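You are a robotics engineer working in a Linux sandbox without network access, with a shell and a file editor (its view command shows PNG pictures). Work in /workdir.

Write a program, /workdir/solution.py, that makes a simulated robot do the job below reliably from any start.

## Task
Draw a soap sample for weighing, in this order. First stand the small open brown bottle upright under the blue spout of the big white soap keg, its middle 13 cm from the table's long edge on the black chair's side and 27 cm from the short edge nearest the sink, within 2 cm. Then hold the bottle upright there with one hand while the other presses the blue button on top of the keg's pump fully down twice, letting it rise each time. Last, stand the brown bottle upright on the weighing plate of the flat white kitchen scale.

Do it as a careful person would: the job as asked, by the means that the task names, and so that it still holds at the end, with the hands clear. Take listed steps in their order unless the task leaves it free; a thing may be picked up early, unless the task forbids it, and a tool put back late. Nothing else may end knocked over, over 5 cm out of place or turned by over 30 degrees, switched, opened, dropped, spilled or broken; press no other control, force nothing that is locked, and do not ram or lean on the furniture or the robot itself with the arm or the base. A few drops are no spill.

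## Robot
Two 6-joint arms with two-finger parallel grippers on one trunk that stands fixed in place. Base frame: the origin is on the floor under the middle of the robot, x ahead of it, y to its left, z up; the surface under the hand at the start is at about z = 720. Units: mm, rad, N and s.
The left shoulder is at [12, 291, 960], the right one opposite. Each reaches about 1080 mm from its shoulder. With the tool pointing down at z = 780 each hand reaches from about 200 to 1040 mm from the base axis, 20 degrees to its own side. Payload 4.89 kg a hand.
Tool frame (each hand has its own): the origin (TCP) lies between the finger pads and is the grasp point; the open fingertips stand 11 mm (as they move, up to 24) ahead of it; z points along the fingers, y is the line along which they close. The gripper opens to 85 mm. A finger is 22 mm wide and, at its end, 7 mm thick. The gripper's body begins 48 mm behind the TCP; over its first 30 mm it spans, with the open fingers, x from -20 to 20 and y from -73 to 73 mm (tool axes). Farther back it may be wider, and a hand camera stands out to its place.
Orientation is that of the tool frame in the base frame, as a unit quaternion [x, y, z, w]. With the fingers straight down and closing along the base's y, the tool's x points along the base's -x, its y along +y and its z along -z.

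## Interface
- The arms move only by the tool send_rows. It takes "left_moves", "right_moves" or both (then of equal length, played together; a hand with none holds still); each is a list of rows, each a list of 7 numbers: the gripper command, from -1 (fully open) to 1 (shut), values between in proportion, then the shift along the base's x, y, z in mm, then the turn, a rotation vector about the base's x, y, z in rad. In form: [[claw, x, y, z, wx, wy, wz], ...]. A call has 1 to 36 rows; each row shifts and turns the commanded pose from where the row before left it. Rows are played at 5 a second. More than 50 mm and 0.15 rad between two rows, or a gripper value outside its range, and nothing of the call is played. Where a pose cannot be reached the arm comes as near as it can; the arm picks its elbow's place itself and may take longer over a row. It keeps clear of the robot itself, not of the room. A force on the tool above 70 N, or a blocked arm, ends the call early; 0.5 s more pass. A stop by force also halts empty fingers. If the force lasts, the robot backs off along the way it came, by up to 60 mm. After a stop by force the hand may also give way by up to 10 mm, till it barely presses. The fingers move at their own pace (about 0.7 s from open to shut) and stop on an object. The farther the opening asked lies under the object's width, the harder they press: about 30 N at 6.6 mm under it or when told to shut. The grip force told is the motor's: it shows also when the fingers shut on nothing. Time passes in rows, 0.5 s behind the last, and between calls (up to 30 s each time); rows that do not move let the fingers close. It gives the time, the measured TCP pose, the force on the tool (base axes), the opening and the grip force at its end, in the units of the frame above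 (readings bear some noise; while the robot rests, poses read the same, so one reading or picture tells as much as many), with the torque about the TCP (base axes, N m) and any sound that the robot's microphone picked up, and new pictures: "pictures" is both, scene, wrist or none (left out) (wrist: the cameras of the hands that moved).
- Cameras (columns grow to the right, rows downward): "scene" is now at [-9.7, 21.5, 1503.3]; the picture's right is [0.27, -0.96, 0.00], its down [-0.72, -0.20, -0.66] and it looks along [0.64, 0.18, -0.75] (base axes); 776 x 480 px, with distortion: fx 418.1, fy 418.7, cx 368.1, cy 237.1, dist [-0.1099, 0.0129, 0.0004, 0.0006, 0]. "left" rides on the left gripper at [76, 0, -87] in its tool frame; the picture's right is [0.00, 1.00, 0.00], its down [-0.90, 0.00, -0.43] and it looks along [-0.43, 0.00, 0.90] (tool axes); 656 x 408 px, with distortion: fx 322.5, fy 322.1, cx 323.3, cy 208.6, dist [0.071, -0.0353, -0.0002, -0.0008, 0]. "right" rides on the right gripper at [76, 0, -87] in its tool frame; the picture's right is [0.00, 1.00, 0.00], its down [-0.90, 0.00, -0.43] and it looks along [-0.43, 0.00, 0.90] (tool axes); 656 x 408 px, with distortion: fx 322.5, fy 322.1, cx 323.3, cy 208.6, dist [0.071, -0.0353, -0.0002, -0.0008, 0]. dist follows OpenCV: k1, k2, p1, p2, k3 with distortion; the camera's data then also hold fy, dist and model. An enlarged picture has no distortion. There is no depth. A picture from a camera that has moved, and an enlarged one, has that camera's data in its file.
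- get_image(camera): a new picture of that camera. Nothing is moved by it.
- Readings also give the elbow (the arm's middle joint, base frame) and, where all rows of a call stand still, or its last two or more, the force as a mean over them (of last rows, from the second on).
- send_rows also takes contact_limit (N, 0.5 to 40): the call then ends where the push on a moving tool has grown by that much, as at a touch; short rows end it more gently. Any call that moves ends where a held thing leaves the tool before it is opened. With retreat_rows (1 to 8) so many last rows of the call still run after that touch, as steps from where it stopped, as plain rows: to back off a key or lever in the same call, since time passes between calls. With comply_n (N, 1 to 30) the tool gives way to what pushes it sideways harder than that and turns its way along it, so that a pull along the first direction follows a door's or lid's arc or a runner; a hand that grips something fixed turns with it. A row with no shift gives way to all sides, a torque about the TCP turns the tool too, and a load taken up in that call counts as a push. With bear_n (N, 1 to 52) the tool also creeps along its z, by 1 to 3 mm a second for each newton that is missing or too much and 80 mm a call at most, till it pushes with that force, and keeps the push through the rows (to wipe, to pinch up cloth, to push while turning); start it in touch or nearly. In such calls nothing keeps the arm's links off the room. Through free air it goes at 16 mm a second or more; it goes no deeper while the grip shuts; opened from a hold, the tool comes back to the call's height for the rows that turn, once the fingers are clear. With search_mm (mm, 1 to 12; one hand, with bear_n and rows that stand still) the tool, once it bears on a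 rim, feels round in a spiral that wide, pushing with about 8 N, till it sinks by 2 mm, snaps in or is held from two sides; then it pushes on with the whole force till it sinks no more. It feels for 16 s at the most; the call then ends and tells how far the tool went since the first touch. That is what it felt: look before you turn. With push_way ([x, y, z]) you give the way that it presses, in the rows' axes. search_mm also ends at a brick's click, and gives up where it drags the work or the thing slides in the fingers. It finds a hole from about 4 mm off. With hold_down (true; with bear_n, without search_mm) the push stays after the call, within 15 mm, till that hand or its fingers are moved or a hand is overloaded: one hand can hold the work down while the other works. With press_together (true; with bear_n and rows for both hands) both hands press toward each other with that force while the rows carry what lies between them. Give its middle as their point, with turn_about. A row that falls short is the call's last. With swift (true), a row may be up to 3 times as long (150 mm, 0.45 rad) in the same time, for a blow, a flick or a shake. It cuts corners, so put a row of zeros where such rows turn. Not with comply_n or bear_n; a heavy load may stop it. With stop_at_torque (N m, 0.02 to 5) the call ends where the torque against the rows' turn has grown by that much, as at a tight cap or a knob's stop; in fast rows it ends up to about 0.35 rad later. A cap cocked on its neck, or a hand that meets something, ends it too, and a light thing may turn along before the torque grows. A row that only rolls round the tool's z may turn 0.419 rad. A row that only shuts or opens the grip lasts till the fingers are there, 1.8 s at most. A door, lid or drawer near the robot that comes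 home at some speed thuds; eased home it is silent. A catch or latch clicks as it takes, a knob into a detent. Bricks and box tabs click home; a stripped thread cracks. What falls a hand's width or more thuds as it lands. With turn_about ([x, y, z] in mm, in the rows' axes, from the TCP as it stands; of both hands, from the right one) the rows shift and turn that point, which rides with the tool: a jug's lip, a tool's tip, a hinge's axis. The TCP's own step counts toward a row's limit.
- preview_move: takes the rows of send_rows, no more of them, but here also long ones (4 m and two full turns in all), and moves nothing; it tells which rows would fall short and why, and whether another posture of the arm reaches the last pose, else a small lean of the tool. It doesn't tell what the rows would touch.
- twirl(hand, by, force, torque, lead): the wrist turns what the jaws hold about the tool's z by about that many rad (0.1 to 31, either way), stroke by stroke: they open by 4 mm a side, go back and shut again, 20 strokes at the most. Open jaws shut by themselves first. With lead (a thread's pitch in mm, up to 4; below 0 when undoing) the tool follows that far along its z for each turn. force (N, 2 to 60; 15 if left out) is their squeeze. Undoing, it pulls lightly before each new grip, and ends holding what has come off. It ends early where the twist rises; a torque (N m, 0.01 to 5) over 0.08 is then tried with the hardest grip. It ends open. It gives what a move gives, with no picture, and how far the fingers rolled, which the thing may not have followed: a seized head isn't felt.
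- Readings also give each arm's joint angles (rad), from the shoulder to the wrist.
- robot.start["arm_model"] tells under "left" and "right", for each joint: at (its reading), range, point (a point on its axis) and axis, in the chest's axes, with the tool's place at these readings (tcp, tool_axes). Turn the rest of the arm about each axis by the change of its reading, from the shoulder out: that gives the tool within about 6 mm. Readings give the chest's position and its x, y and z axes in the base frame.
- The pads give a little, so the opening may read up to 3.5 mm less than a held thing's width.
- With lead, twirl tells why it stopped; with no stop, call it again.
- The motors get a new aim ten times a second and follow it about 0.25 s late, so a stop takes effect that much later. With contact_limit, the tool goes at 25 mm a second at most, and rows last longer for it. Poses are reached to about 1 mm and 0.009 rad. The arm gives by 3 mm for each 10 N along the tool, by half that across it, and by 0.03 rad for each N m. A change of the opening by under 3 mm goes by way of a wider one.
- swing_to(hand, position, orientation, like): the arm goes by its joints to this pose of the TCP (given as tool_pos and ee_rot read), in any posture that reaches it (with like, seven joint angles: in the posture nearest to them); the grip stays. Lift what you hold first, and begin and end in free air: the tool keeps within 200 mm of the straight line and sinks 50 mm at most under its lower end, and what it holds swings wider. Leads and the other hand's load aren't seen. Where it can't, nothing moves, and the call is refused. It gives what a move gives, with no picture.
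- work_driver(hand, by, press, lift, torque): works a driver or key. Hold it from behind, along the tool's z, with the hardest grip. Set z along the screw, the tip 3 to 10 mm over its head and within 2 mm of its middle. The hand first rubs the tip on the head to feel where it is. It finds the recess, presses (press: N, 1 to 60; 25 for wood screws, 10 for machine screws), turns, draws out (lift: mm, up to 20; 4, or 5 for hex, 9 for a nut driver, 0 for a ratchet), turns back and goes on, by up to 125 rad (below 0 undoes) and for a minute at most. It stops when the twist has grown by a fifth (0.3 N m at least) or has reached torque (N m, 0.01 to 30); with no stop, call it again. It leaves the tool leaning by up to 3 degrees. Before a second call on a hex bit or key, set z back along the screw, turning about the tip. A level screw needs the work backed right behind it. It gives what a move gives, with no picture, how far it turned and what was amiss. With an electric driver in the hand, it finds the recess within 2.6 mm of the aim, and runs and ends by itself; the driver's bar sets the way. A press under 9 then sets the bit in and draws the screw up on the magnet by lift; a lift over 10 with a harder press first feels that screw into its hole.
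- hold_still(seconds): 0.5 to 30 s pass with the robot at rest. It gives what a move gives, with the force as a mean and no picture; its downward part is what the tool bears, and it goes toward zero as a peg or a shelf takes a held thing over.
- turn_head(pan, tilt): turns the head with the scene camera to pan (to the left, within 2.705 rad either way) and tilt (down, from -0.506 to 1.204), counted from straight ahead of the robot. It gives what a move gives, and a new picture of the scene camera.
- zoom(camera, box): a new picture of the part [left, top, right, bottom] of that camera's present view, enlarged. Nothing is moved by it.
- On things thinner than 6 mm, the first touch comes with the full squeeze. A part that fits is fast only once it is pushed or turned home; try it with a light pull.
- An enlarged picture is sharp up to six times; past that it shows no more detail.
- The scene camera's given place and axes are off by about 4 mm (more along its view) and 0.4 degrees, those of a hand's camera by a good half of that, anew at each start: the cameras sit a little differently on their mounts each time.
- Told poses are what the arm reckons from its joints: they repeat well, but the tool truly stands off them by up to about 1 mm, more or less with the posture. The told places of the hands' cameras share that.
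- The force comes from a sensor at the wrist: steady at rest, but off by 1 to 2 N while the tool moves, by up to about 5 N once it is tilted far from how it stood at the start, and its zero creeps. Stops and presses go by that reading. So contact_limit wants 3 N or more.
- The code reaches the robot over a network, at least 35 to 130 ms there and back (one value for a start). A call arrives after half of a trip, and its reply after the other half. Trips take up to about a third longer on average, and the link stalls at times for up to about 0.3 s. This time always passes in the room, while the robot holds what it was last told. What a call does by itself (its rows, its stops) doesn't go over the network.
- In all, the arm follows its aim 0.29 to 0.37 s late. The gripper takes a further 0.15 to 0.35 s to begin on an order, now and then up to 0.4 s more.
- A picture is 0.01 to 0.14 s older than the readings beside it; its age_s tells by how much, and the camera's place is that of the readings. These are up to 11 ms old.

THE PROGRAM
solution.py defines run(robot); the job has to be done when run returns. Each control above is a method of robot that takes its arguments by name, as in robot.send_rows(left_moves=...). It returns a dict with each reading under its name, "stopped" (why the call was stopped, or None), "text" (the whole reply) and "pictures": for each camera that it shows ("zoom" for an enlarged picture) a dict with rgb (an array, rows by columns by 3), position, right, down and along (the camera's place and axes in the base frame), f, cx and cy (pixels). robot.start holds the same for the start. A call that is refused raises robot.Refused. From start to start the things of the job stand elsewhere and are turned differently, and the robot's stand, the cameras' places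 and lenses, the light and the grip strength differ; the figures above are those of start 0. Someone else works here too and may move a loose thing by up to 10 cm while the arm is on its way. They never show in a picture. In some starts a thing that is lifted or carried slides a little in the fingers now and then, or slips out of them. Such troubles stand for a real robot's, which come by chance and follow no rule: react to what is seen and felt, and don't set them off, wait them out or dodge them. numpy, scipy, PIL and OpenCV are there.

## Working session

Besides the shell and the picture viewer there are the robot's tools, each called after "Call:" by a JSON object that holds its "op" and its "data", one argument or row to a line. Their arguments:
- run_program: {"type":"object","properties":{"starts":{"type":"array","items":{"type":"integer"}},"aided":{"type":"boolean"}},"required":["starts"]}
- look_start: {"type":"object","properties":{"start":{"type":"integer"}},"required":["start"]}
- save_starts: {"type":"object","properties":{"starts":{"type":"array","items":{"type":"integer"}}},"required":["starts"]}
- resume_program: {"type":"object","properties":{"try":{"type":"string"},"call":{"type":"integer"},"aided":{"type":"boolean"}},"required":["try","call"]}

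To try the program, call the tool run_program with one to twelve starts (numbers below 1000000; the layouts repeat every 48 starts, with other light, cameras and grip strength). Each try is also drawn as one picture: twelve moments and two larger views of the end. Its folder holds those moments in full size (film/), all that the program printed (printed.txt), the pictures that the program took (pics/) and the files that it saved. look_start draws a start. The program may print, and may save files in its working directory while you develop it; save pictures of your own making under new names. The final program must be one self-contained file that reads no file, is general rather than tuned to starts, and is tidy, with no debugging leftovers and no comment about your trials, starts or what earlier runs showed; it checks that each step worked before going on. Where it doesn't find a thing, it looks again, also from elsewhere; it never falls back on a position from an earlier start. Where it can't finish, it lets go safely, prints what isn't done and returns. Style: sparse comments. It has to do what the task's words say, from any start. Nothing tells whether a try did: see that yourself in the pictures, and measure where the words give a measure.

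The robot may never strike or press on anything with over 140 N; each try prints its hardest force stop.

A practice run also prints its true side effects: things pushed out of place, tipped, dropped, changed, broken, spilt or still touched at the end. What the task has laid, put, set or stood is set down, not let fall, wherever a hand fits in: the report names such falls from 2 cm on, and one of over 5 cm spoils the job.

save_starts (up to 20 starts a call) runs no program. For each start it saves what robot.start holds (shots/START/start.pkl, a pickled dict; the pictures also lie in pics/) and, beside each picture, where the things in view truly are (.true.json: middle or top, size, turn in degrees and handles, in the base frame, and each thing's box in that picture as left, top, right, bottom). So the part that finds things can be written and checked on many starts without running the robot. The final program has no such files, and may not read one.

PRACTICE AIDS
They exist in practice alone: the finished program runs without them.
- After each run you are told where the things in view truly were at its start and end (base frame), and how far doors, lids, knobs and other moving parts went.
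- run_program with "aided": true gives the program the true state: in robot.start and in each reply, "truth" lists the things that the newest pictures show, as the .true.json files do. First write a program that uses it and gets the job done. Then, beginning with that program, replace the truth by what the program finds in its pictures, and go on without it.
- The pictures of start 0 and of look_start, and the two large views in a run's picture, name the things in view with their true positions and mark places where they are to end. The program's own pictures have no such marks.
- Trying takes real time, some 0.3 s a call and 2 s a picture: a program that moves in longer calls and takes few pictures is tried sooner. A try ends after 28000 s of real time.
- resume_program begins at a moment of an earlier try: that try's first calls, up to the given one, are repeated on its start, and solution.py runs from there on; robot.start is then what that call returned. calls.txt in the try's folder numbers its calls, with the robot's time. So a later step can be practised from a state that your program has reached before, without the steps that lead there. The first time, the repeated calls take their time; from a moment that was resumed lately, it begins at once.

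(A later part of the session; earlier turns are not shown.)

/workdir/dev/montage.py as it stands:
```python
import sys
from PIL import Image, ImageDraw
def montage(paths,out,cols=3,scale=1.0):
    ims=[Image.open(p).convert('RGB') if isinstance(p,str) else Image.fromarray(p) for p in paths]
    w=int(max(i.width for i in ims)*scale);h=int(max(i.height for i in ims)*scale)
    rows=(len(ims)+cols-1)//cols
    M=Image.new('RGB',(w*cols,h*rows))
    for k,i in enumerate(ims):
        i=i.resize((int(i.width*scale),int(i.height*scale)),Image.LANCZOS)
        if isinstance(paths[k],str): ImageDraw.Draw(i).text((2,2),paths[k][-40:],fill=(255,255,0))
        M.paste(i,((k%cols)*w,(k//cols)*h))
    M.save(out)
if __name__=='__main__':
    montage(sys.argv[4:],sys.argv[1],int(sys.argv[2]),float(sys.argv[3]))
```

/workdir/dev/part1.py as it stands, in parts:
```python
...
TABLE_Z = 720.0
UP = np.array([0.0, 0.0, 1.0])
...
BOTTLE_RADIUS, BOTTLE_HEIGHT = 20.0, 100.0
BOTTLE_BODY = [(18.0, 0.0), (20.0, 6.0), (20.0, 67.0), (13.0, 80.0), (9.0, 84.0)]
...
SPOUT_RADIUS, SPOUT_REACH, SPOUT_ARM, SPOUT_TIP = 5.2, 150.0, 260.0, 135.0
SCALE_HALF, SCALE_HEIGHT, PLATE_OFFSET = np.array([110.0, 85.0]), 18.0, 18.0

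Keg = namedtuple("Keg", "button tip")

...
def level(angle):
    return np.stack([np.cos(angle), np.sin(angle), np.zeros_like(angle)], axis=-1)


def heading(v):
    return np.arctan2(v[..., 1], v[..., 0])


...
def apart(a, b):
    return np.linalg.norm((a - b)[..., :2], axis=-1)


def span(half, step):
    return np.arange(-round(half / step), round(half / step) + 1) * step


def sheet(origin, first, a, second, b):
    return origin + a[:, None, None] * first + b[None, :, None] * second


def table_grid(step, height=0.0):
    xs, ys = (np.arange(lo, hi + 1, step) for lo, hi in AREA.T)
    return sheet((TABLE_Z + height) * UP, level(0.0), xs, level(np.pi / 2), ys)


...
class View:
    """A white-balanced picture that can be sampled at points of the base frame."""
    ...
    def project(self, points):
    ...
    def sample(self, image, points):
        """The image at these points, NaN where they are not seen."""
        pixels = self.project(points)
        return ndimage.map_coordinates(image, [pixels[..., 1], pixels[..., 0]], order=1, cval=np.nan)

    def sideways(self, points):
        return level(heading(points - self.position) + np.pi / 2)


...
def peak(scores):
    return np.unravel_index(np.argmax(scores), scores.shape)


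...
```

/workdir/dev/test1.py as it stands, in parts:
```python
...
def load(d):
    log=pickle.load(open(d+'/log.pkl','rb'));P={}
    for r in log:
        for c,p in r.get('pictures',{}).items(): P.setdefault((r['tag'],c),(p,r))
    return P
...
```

View /workdir/dev/m1.png

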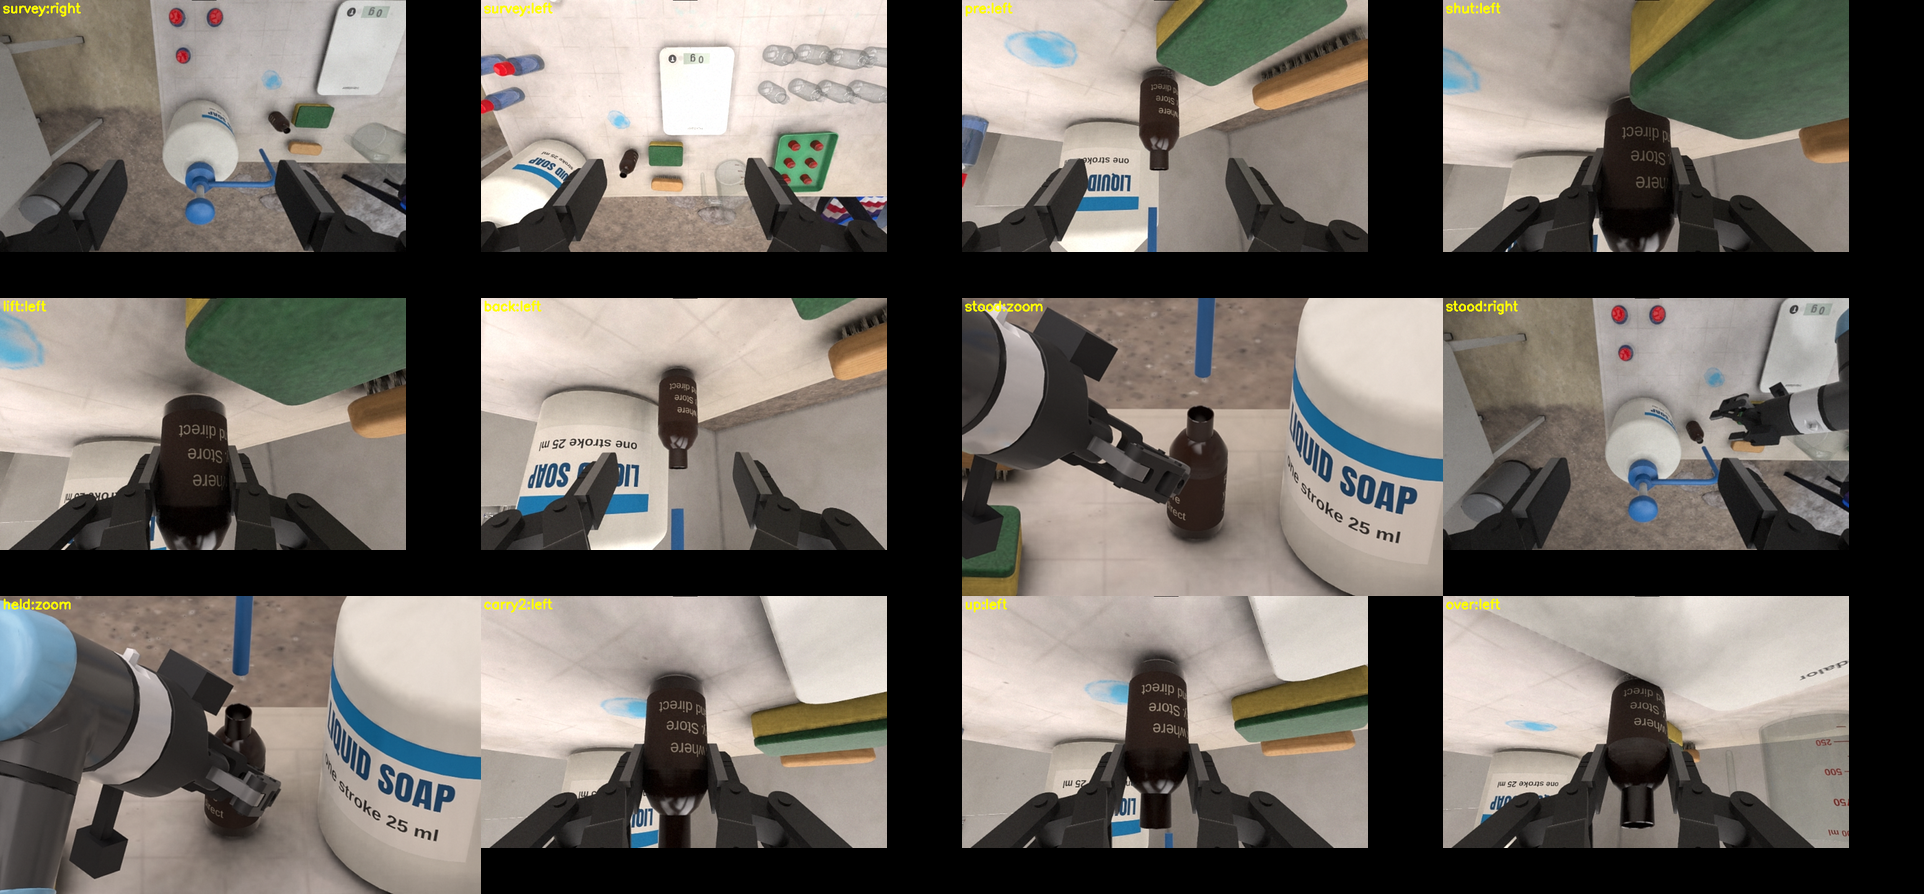

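```bash
cd /workdir; sed -i "s/V('stood','right')\]/V('stood','right',False)]/" dev/test2.py; python3 dev/test2.py 2>&1 | cut -c1-260
```

```text
_start0 true [0. 0.] est2 [ -1.5   1.2 -34.6] est3 [ -1.4   0.2 -35.5] tiperr [-4.2  1.2 -0.9] [-2.6  1.  -0.3] q [1.0, 0.96, 1.0]
     s(11,6,0.5) c(-10,6,0.6) c(-10,6,0.6) u(-14,8,0.6) u(20,-9,0.5) s(9,-7,0.6) c(-8,4,0.7) c(-8,4,0.7) c(-14,7,0.6) c(-8,3,0.6) c(-8,3,0.6) u(-8,4,0.7) o(-8,4,0.6) o(-8,3,0.6) o(-6,3,0.6)
_start1 true [ 1. -1.] est2 [  0.3   0.3 -36.1] est3 [  0.3  -0.5 -36.3] tiperr [ 4.2 -0.4  1.3] [2.2 0.2 0.8] q [1.0, 1.0, 1.0]
     s(-6,6,0.7) c(-6,6,0.6) c(-4,5,0.6) c(-6,6,0.6) c(-6,6,0.7) u(-6,6,0.7) u(-8,7,0.7) s(-6,2,0.7) c(-8,5,0.7) c(-8,6,0.6) c(-6,5,0.7) c(-5,4,0.7) c(-6,5,0.6) u(-7,6,0.6) o(3,-0,0.7) o(5,-1,0.7) o(-8,5,0.6)
start12 true [1. 0.] est2 [  0.7   0.4 -36.3] est3 [  0.2  -0.2 -36.3] tiperr [ 3.8 -4.2 -2.1] [ 1.7 -1.5 -1.4] q [1.0, 0.98, 1.0]
     s(1,-0,1.0) c(3,-1,1.0) c(4,-2,1.0) c(4,-3,1.0) c(4,-3,1.0) c(4,-2,1.0) c(4,-3,1.0) u(4,-2,1.0) u(4,-2,1.0) s(0,-1,1.0) c(1,-2,1.0) c(4,-3,1.0) c(4,-3,1.0) c(4,-4,1.0) c(4,-3,1.0) u(6,-5,1.0) o(4,-3,1.0) o(2,-2,1.0) o(4,-4,1.0)
start13 true [-1. -1.] est2 [ -1.1  -1.3 -36.2] est3 [ -1.5  -1.4 -36. ] tiperr [3.4 0.3 0.7] [1.5 1.7 0.8] q [1.0, 1.0, 1.0]
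     s(1,2,1.0) c(-2,4,0.9) c(3,1,1.0) c(1,2,0.9) c(3,1,1.0) c(3,1,1.0) c(1,2,1.0) u(1,2,0.9) u(-2,3,0.9) s(-5,1,0.8) c(1,1,0.9) c(1,2,1.0) c(4,-0,1.0) c(1,1,1.0) c(4,-0,1.0) u(1,1,1.0) o(8,-3,0.8) o(5,-0,0.9) o(1,1,1.0)
start15 true [0. 1.] est2 [ -0.5   1.8 -34.5] est3 [ -1.    1.  -36.1] tiperr [-0.6  2.6 -2.2] [ 4.  -0.9 -2.4] q [1.0, 0.98, 1.0]
     s(7,-1,1.0) c(7,-1,1.0) c(7,-2,1.0) c(2,1,0.9) c(7,-2,0.9) c(9,-2,0.9) u(6,-0,1.0) u(7,-1,0.9) s(4,0,0.9) c(7,-2,1.0) c(7,-2,1.0) c(7,-2,0.9) c(11,-4,1.0) c(7,-2,1.0) u(13,-5,0.9) o(15,-6,0.9) o(14,-5,0.8) o(14,-5,0.9)
start16 true [ 0. -1.] est2 [  1.4  -1.5 -36.8] est3 [ -0.1  -1.2 -36.7] tiperr [ 1.6 -4.2 -0.3] [ 0.3 -2.5 -0. ] q [1.0, 1.0, 1.0]
     s(-1,-1,0.9) c(5,-2,0.9) c(-0,2,0.9) c(7,-2,1.0) c(4,-1,0.9) c(-3,-23,0.7) c(-3,3,0.7) c(3,-0,1.0) c(-0,1,0.9) c(10,-4,0.9) u(7,-3,0.8) u(8,-2,0.9) s(8,-6,0.9) c(3,-1,0.9) c(3,-0,0.9) c(-1,2,0.9) c(-1,1,0.9) c(12,-5,0.9) u(11,-5,0.9) o(3,-1,0.9) o(-2,2,0.
start19 true [0. 0.] est2 [ -0.7   0.6 -36. ] est3 [ -1.4   0.3 -36.3] tiperr [-0.6 -1.2 -1.2] [-0.3 -0.3 -0.5] q [1.0, 1.0, 1.0]
     s(-5,-1,0.9) c(-4,2,0.9) c(-4,2,0.9) c(-4,2,0.9) c(0,-1,1.0) c(-1,-1,1.0) c(0,-1,1.0) c(0,-0,0.9) u(-4,2,0.9) u(-1,0,1.0) s(-2,2,1.0) c(0,0,1.0) c(0,-0,1.0) c(-4,2,0.9) c(1,-0,1.0) c(3,-2,1.0) u(3,-2,1.0) o(-2,1,0.9) o(0,-0,0.9) o(0,-0,1.0)
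_start4 true [ 0. -1.] est2 [ -0.4  -0.  -35.2] est3 [  0.   -1.  -36.9] tiperr [-3.9  6.4  3.8] [1.9 1.8 3.7] q [1.0, 0.94, 1.0]
     s(-3,4,1.0) c(-2,3,1.0) c(1,2,1.0) c(1,2,1.0) c(-2,3,1.0) u(0,2,1.0) u(-2,3,1.0) s(-2,4,1.0) c(0,2,0.9) c(0,2,1.0) c(1,2,1.0) c(1,2,1.0) c(-1,3,1.0) u(1,2,1.0) o(1,2,1.0) o(-1,3,0.9) o(-3,4,0.9)
_start5 true [0. 0.] est2 [ -0.3   0.4 -33.9] est3 [ -0.6  -0.3 -35.8] tiperr [-9.7  6.4  1. ] [-3.3  1.2  0.8] q [0.96, 1.0, 1.0]
     s(6,-5,0.8) c(6,-1,0.9) c(6,-3,0.7) c(-6,3,0.7) c(-6,3,0.7) c(6,-2,0.8) c(6,-2,0.8) u(-8,5,0.6) u(6,-2,0.8) s(6,-4,0.8) c(5,-1,0.8) c(6,-1,0.9) c(6,-1,0.8) c(3,0,1.0) c(-3,4,0.9) u(6,-1,0.8) o(-5,4,0.7) o(-2,3,0.8) o(9,-3,0.9)
_start7 true [1. 0.] est2 [  2.3  -1.1 -37.6] est3 [  0.8  -0.3 -37.1] tiperr [ 4.4 -6.9 -0.7] [ 3.  -4.7 -0.1] q [0.86, 1.0, 1.0]
     s(4,1,1.0) c(3,1,1.0) c(3,1,1.0) c(5,0,1.0) u(4,0,1.0) u(2,2,1.0) s(4,1,1.0) c(3,1,1.0) c(5,-0,1.0) c(5,0,1.0) c(4,0,1.0) c(5,-0,1.0) u(5,0,1.0) o(5,0,0.9) o(2,2,0.9) o(2,1,1.0)
_start8 true [1. 0.] est2 [  0.5   0.  -36.4] est3 [ -0.3  -0.2 -35.8] tiperr [ 1.9 -6.3 -0.3] [-1.7 -1.5  0.9] q [1.0, 0.98, 1.0]
     s(8,-3,0.8) c(-8,5,0.7) c(6,-1,0.7) c(-8,5,0.7) c(-8,5,0.6) u(-8,5,0.6) u(-8,5,0.6) s(6,-2,0.8) c(-8,5,0.6) c(-8,5,0.6) c(-8,5,0.7) c(-6,4,0.7) c(-6,3,0.6) u(-8,5,0.7) o(-8,5,0.7) o(-8,5,0.7) o(-6,3,0.6)
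_start9 true [2. 0.] est2 [  2.4   0.1 -35.4] est3 [  1.5  -0.1 -35.9] tiperr [ 1.1 -0.9  0.5] [ 1.8 -0.6  1. ] q [1.0, 0.92, 1.0]
     s(2,-0,0.9) c(9,-0,0.9) c(9,-0,0.9) u(7,1,1.0) u(6,1,1.0) s(2,0,0.8) c(6,1,0.9) c(2,3,0.9) c(9,-0,0.9) c(7,1,0.9) c(8,0,1.0) u(9,-1,0.9) o(9,-0,0.9) o(10,-1,0.9) o(7,0,0.9)
_start0 true [1. 0.] est2 [ -0.2   0.9 -34.7] est3 [ -0.3  -0.1 -35.5] tiperr [-3.9  0.5 -0.9] [-2.3  0.5 -0.2] q [1.0, 0.98, 1.0]
     s(-11,6,0.5) c(-6,3,0.7) u(-14,8,0.6) s(-6,1,0.7) c(-6,-8,0.6) u(3,-14,0.4) o(0,-10,0.5)
```

View /workdir/dev/m1.png

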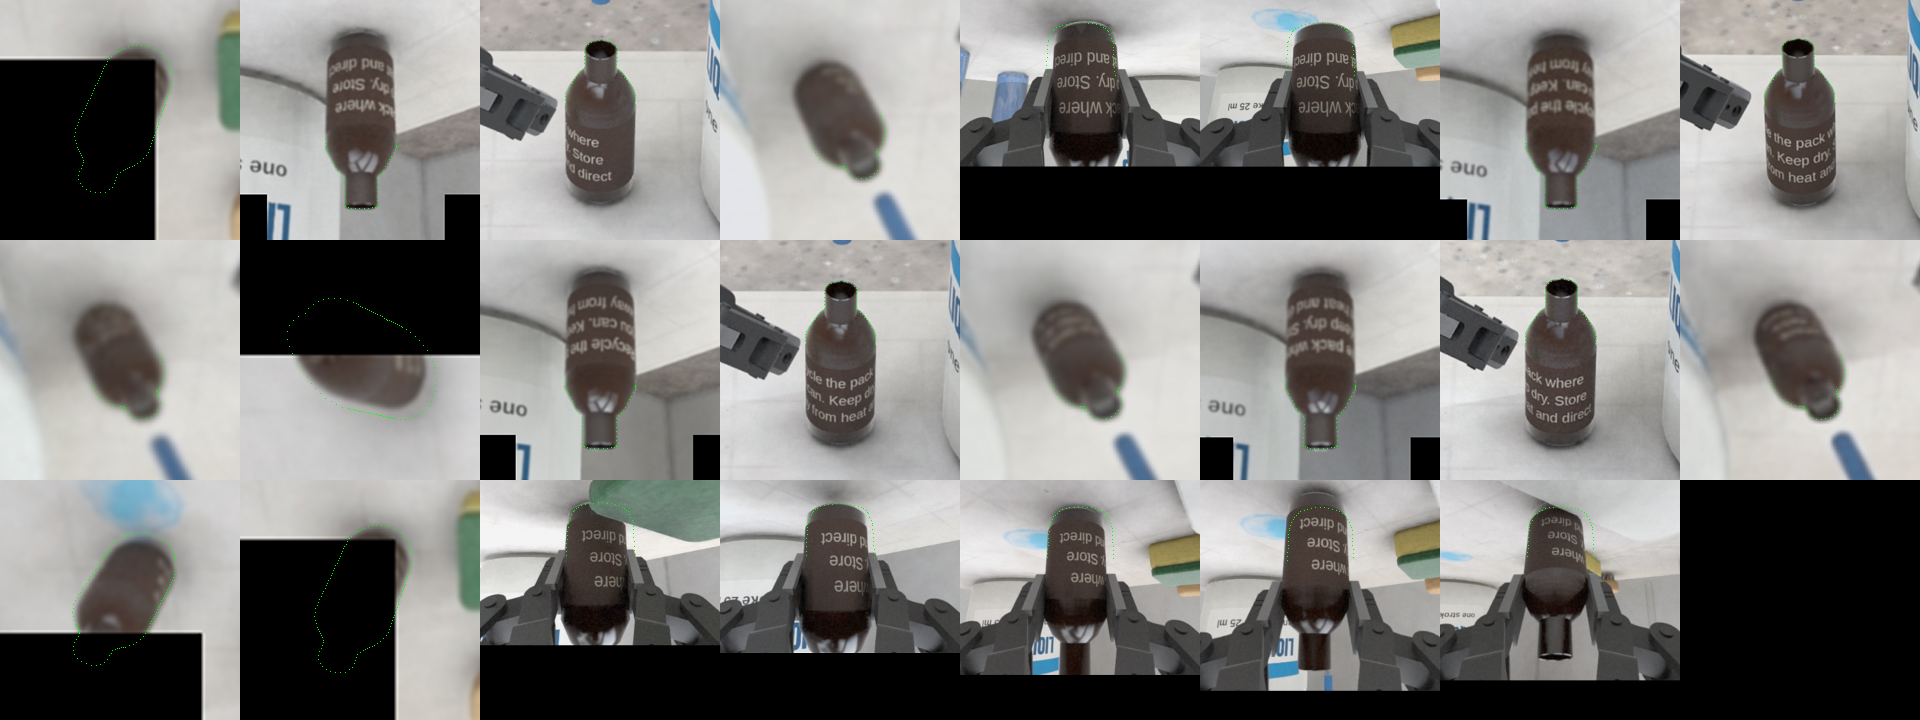

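```bash
cd /workdir; cat >> dev/part1.py <<'E'


def held_foot(view, expected):
    """Where the foot of the held bottle hangs, from its width and lower edge in the hand's picture."""
    step = 0.25
    across, rise = span(34, step), np.arange(22.0, -60.0, -step)
    side = view.sideways(expected)
    value = np.nan_to_num(view.sample(view.value, sheet(expected, UP, rise, side, across)), nan=1.0)
    middle = np.percentile(value[:, np.abs(across) < 10], 30, axis=1)
    glass = np.median(middle[rise > 8])
    if glass > 0.5:
        return None
    below = ndimage.binary_opening(middle > glass + 0.45 * (0.8 - glass), np.ones(8))
    lowest = rise[np.argmax(below)] if below.any() else rise[-1]
    slope = ndimage.gaussian_filter1d(np.median(value[(rise > 6) & (rise < 18)], axis=0), 2, order=1)
    width = across[np.argmax(slope * (across > 12))] - across[np.argmin(slope * (across < -12))]
    distance = apart(expected, view.position)
    true_distance = distance * 2 * BOTTLE_RADIUS / np.clip(width, 30, 55)
    sight = (expected + lowest * UP - view.position) / distance
    foot = view.position + true_distance * sight
    foot[2] -= BOTTLE_BODY[0][0] * sight[2]
    return foot


def clutter_heights(views, step):
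    """How high things may stand on each cell of the table: what no view shows to be bare."""
    grid = table_grid(step)
    masks = []
    for view in views:
        blue = view.rgb[..., 2]
        light = np.where(blue > 0.6, blue, np.nan)
        nearest = ndimage.distance_transform_edt(np.isnan(light), return_distances=False, return_indices=True)
        size = int(110 * view.focal[0] / (view.position[2] - TABLE_Z)) * 2 + 1
        ground = cv2.medianBlur(np.clip(150 * light[tuple(nearest)], 0, 255).astype(np.uint8), min(size, 201)) / 150
        thing = ndimage.binary_closing(blue < 0.85 * ground, iterations=2, border_value=1)
        masks.append(np.where(np.isnan(blue), np.nan, thing))
    heights, standing = np.zeros(grid.shape[:2]), np.ones(grid.shape[:2], bool)
    for height in np.arange(5.0, 151.0, 5.0):
        votes = np.array([view.sample(mask, grid + height * UP) for view, mask in zip(views, masks)])
        standing &= (votes >= 0.5).any(axis=0) & ~(votes < 0.5).any(axis=0)
        heights[standing] = height
    return ndimage.grey_opening(heights, size=(2, 2))
E
cat > dev/test3.py <<'E'
from test1 import *
from montage import montage
ims=[]
for d in sorted(glob.glob('runs/006_*'))+['runs/005_start0']:
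    log=pickle.load(open(d+'/log.pkl','rb'));P=load(d);s=d[-7:]
    V=lambda t,c,o=None:View(P[t,c][0],c in('left','right') if o is None else o)
    for r in log:
        if r['tag'] in('shut','shut2','carry','carry2','up','over','under') and 'left' in r.get('pictures',{}):
            v=View(r['pictures']['left']);R=Rotation.from_quat(r['left_ee_rot']);f0=np.array(r['left_tool_pos'])+R.apply([0,0,3])-45*UP
            fw=level(heading(R.apply([0,0,1.])))
            f=held_foot(v,f0);s+=f' {r["tag"][0]}({(f-f0)@fw:.0f},{(f-f0)[2]:.0f})'
    print(s)
    if d[-2:] in('t1','15','t5','t7','t8','12'):
        H=clutter_heights([V('head','scene'),V('survey','left'),V('survey','right')],5.0)
        ims.append(cv2.resize(cv2.applyColorMap((H[::-1,::-1]*1.7).astype(np.uint8),cv2.COLORMAP_TURBO)[...,::-1],None,fx=2,fy=2,interpolation=0))
montage(ims,'dev/m1.png',3)
E
python3 dev/test3.py | cut -c1-200
```

```text
_start0 s(-2,5) c(-2,2) c(-2,2) u(-3,-8) u(-2,-9) s(-2,-2) c(-4,-7) c(-3,1) c(-2,1) c(-3,1) c(-4,1) u(-3,2) o(-2,1) o(-3,1) o(-2,1)
_start1 s(-2,2) c(-2,4) c(-1,4) c(-3,5) c(-2,5) u(-2,4) u(-2,-7) s(-3,0) c(-3,-9) c(-3,-9) c(-4,4) c(-3,3) c(-3,3) u(-3,4) o(-4,4) o(-4,4) o(-4,4)
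start12 s(-2,-2) c(-1,-8) c(-2,1) c(-3,1) c(-2,-10) c(-3,-8) c(-2,1) u(-2,-9) u(-1,-8) s(-4,-2) c(-4,-8) c(-3,-10) c(-4,-9) c(-4,-9) c(-4,-9) u(-4,1) o(-3,0) o(-4,1) o(-4,1)
start13 s(-4,1) c(-4,-9) c(-4,-9) c(-4,-9) c(-4,-10) c(-3,-8) c(-4,-8) u(-4,-8) u(-2,-9) s(-4,0) c(-4,-8) c(-4,-9) c(-4,-8) c(-4,-8) c(-4,-8) u(-4,4) o(-4,4) o(-4,-7) o(-4,3)
start15 s(1,-3) c(1,-16) c(1,-16) c(2,1) c(1,1) c(2,1) u(2,1) u(2,1) s(1,-3) c(1,-14) c(1,-14) c(1,-14) c(1,-12) c(1,1) u(1,1) o(1,1) o(1,1) o(1,1)
start16 s(-1,-2) c(-2,-11) c(-1,-11) c(-1,-11) c(-1,-11) c(-12,-16) c(-1,-10) c(-1,-8) c(-1,-9) c(-1,-9) u(-2,-9) u(-1,-10) s(-2,-1) c(-2,-9) c(-2,-9) c(-1,-9) c(-2,-9) c(-1,-11) u(-2,2) o(-1,2) o(-1,
start19 s(-5,-1) c(-6,-9) c(-5,-10) c(-6,-10) c(-5,-10) c(-6,-9) c(-5,-8) c(-5,-6) u(-6,-5) u(-5,-8) s(-6,0) c(-5,-5) c(-5,-5) c(-5,2) c(-5,2) c(-6,3) u(-6,3) o(-5,2) o(-5,2) o(-5,2)
_start4 s(-6,3) c(-6,-4) c(-6,-3) c(-7,-2) c(-7,6) u(-7,-3) u(-6,-3) s(-7,3) c(-6,-3) c(-7,-2) c(-7,6) c(-7,-5) c(-6,6) u(-7,6) o(-6,6) o(-7,6) o(-6,5)
_start5 s(-3,-2) c(-3,-12) c(-4,-14) c(-4,-13) c(-4,-13) c(-3,-13) c(-3,-12) u(-4,-13) u(-3,-14) s(-2,-2) c(-2,-13) c(-3,-13) c(-2,-13) c(-3,-11) c(-2,2) u(-2,3) o(-3,3) o(-3,3) o(-2,2)
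_start7 s(-1,-8) c(-2,-16) c(-1,-16) c(-1,-17) u(-1,-15) u(-1,-15) s(-2,-3) c(-2,-15) c(-2,3) c(-2,3) c(-2,3) c(-1,3) u(-2,4) o(-3,4) o(-2,4) o(-2,3)
_start8 s(-4,-3) c(-4,-14) c(-4,-13) c(-4,2) c(-4,-13) u(-4,-12) u(-4,-13) s(-4,-1) c(-3,-13) c(-4,-13) c(-4,3) c(-3,-14) c(-4,-13) u(-4,3) o(-4,3) o(-4,3) o(-3,2)
_start9 s(1,1) c(2,3) c(2,3) u(3,-6) u(1,-5) s(2,-0) c(2,-6) c(2,-6) c(1,-6) c(2,3) c(2,3) u(1,3) o(2,3) o(2,2) o(2,3)
_start0 s(-2,3) c(-1,0) u(-2,-9) s(-2,-2) c(5,-18) u(5,-32) o(11,-17)
```

View /workdir/dev/m1.png

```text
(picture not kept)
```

```bash
cd /workdir; python3 - <<'E'
s=open('dev/part1.py').read()
s=s[:s.index('def held_foot')]
s+='''def label_pattern(view):
    shade = np.log(view.value + 0.05)
    return np.clip(cv2.GaussianBlur(shade, (0, 0), 1.5) - cv2.GaussianBlur(shade, (0, 0), 5), -0.12, 0.12)


def label_shift(gripped, now, foot):
    """How far the held bottle has moved between two pictures of the hand; foot is its place in the first."""
    front = foot + BOTTLE_RADIUS * level(heading(gripped.position - foot))
    corners = sheet(front, UP, np.array([8.0, 58.0]), gripped.sideways(foot), np.array([-12.0, 12.0]))
    pixels = gripped.project(corners).reshape(-1, 2)
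    left, top = np.maximum(pixels.min(axis=0), 0).astype(int)
    right, bottom = np.minimum(pixels.max(axis=0), np.subtract(gripped.value.shape[::-1], 12)).astype(int)
    scores = cv2.matchTemplate(label_pattern(now)[:, left - 12:right + 12],
                               label_pattern(gripped)[top:bottom, left:right], cv2.TM_CCOEFF_NORMED)
    shift = abs(peak(scores)[0] - top) * apart(front, gripped.position) / gripped.focal[1]
    return shift, scores.max()


def find_clutter(views):
    """Upright cylinders (x, y, radius, height) for capped bottles and for low coloured things."""
    grid = table_grid(3.0)
    red, low = np.full(grid.shape[:2], np.nan), np.full(grid.shape[:2], np.nan)
    for view in views:
        r, g, b = np.moveaxis(view.rgb, 2, 0)
        unseen = 0 * r
        is_red = (r > 0.4) & (r > 2 * g) & (r > 1.8 * b)
        is_low = (g > 0.3) & ((g > 1.25 * b) | (g > 1.3 * r) & (g > b))
        is_low = ndimage.binary_closing(is_low, iterations=2) + unseen
        red = np.where(np.isnan(red), view.sample(is_red + unseen, grid + (CAPPED_HEIGHT - 10) * UP), red)
        foot, top = (view.sample(is_low, grid + height * UP) for height in (15.0, LOW_HEIGHT - 5))
        low = np.where(np.isnan(low), np.minimum(foot, top), low)
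    return red, low
'''
s=s.replace("Keg = namedtuple","CAPPED_RADIUS, CAPPED_HEIGHT, LOW_HEIGHT = 20.0, 108.0, 34.0\n\nKeg = namedtuple").replace("18.0, 18.0\n\nCAPPED","18.0, 18.0\nCAPPED")
open('dev/part1.py','w').write(s)
E
cat > dev/test3.py <<'E'
from test1 import *
from montage import montage
ims=[]
for d in sorted(glob.glob('runs/006_*'))+['runs/005_start0']:
    log=pickle.load(open(d+'/log.pkl','rb'));P=load(d);s=d[-7:]
    V=lambda t,c,o=None:View(P[t,c][0],c in('left','right') if o is None else o)
    for r in log:
        if r['tag'] in('shut','shut2','rshut','carry','carry2','up','over','under') and 'left' in r.get('pictures',{}):
            v=View(r['pictures']['left']);R=Rotation.from_quat(r['left_ee_rot']);f0=np.array(r['left_tool_pos'])+R.apply([0,0,3])-45*UP
            if 'shut' in r['tag']: ref=v,f0;s+=' |';continue
            sh,q=label_shift(ref[0],v,ref[1]);s+=f' {sh:.0f}:{q:.2f}'.replace('0.','.')
    print(s)
    if d[-2:] in('t1','15','t5','t7','t8','12'):
        red,low=find_clutter([V('survey','left'),V('survey','right'),V('head','scene')])
        im=np.stack([np.nan_to_num(red),np.nan_to_num(low),0.4*np.isnan(low)],-1)
        ims.append((im[::-1,::-1]*255).astype(np.uint8))
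montage(ims,'dev/m1.png',3)
E
python3 dev/test3.py | cut -c1-200
```

```text
_start0 | 0:.89 0:.88 0:.88 0:.88 | 0:.97 0:.96 0:.96 0:.96 0:.96 0:.96 0:.96 0:.96 0:.96
_start1 | 0:.96 0:.96 0:.96 0:.95 0:.96 0:.95 | 0:.97 0:.95 0:.96 0:.96 0:.95 0:.95 0:.94 0:.94 0:.83
start12 | 0:.98 0:.98 0:.99 0:.98 0:.98 0:.98 0:.98 0:.98 | 0:.98 0:.98 0:.98 0:.98 0:.97 0:.98 0:.97 0:.97 0:.98
start13 | 0:.93 0:.92 0:.92 0:.92 0:.92 0:.90 0:.91 0:.90 | 0:.90 0:.89 0:.90 0:.85 0:.84 0:.85 0:.84 0:.85 0:.85
start15 | 0:.98 0:.98 0:.97 0:.96 0:.97 0:.96 0:.96 | 0:.97 0:.96 0:.95 0:.95 0:.96 0:.96 0:.96 0:.95 0:.95
start16 | 0:.99 0:.99 0:.99 0:.99 18:.35 | 0:.99 0:.98 0:.99 0:.98 0:.98 0:.98 | 0:.98 0:.97 0:.98 0:.97 0:.98 0:.97 0:.97 0:.97 0:.97
start19 | 0:.99 0:.99 0:.99 0:.99 0:.99 0:.98 0:.99 0:.99 0:.99 | 0:.99 0:.98 0:.99 0:.98 0:.98 0:.99 0:.98 0:.98 0:.98
_start4 | 0:.96 0:.96 0:.95 0:.96 0:.95 0:.96 | 0:.97 0:.96 0:.96 0:.95 0:.95 0:.95 0:.94 0:.95 0:.94
_start5 | 0:.98 2:.94 2:.95 2:.95 2:.95 2:.95 2:.95 2:.95 | 0:.98 0:.98 0:.98 0:.98 0:.98 0:.98 0:.98 0:.98 0:.97
_start7 | 0:.97 0:.97 0:.96 0:.97 0:.97 | 0:.97 0:.97 0:.97 0:.97 0:.96 0:.96 0:.97 0:.97 0:.97
_start8 | 0:.95 0:.96 0:.95 0:.95 0:.95 0:.95 | 0:.94 0:.93 0:.94 0:.93 0:.93 0:.93 0:.94 0:.93 0:.94
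_start9 | 0:.90 0:.88 0:.90 0:.90 | 0:.92 0:.90 0:.89 0:.89 0:.88 0:.88 0:.88 0:.89 0:.90
_start0 | 0:.89 0:.90 | 12:.26 18:.21 2:.14
```

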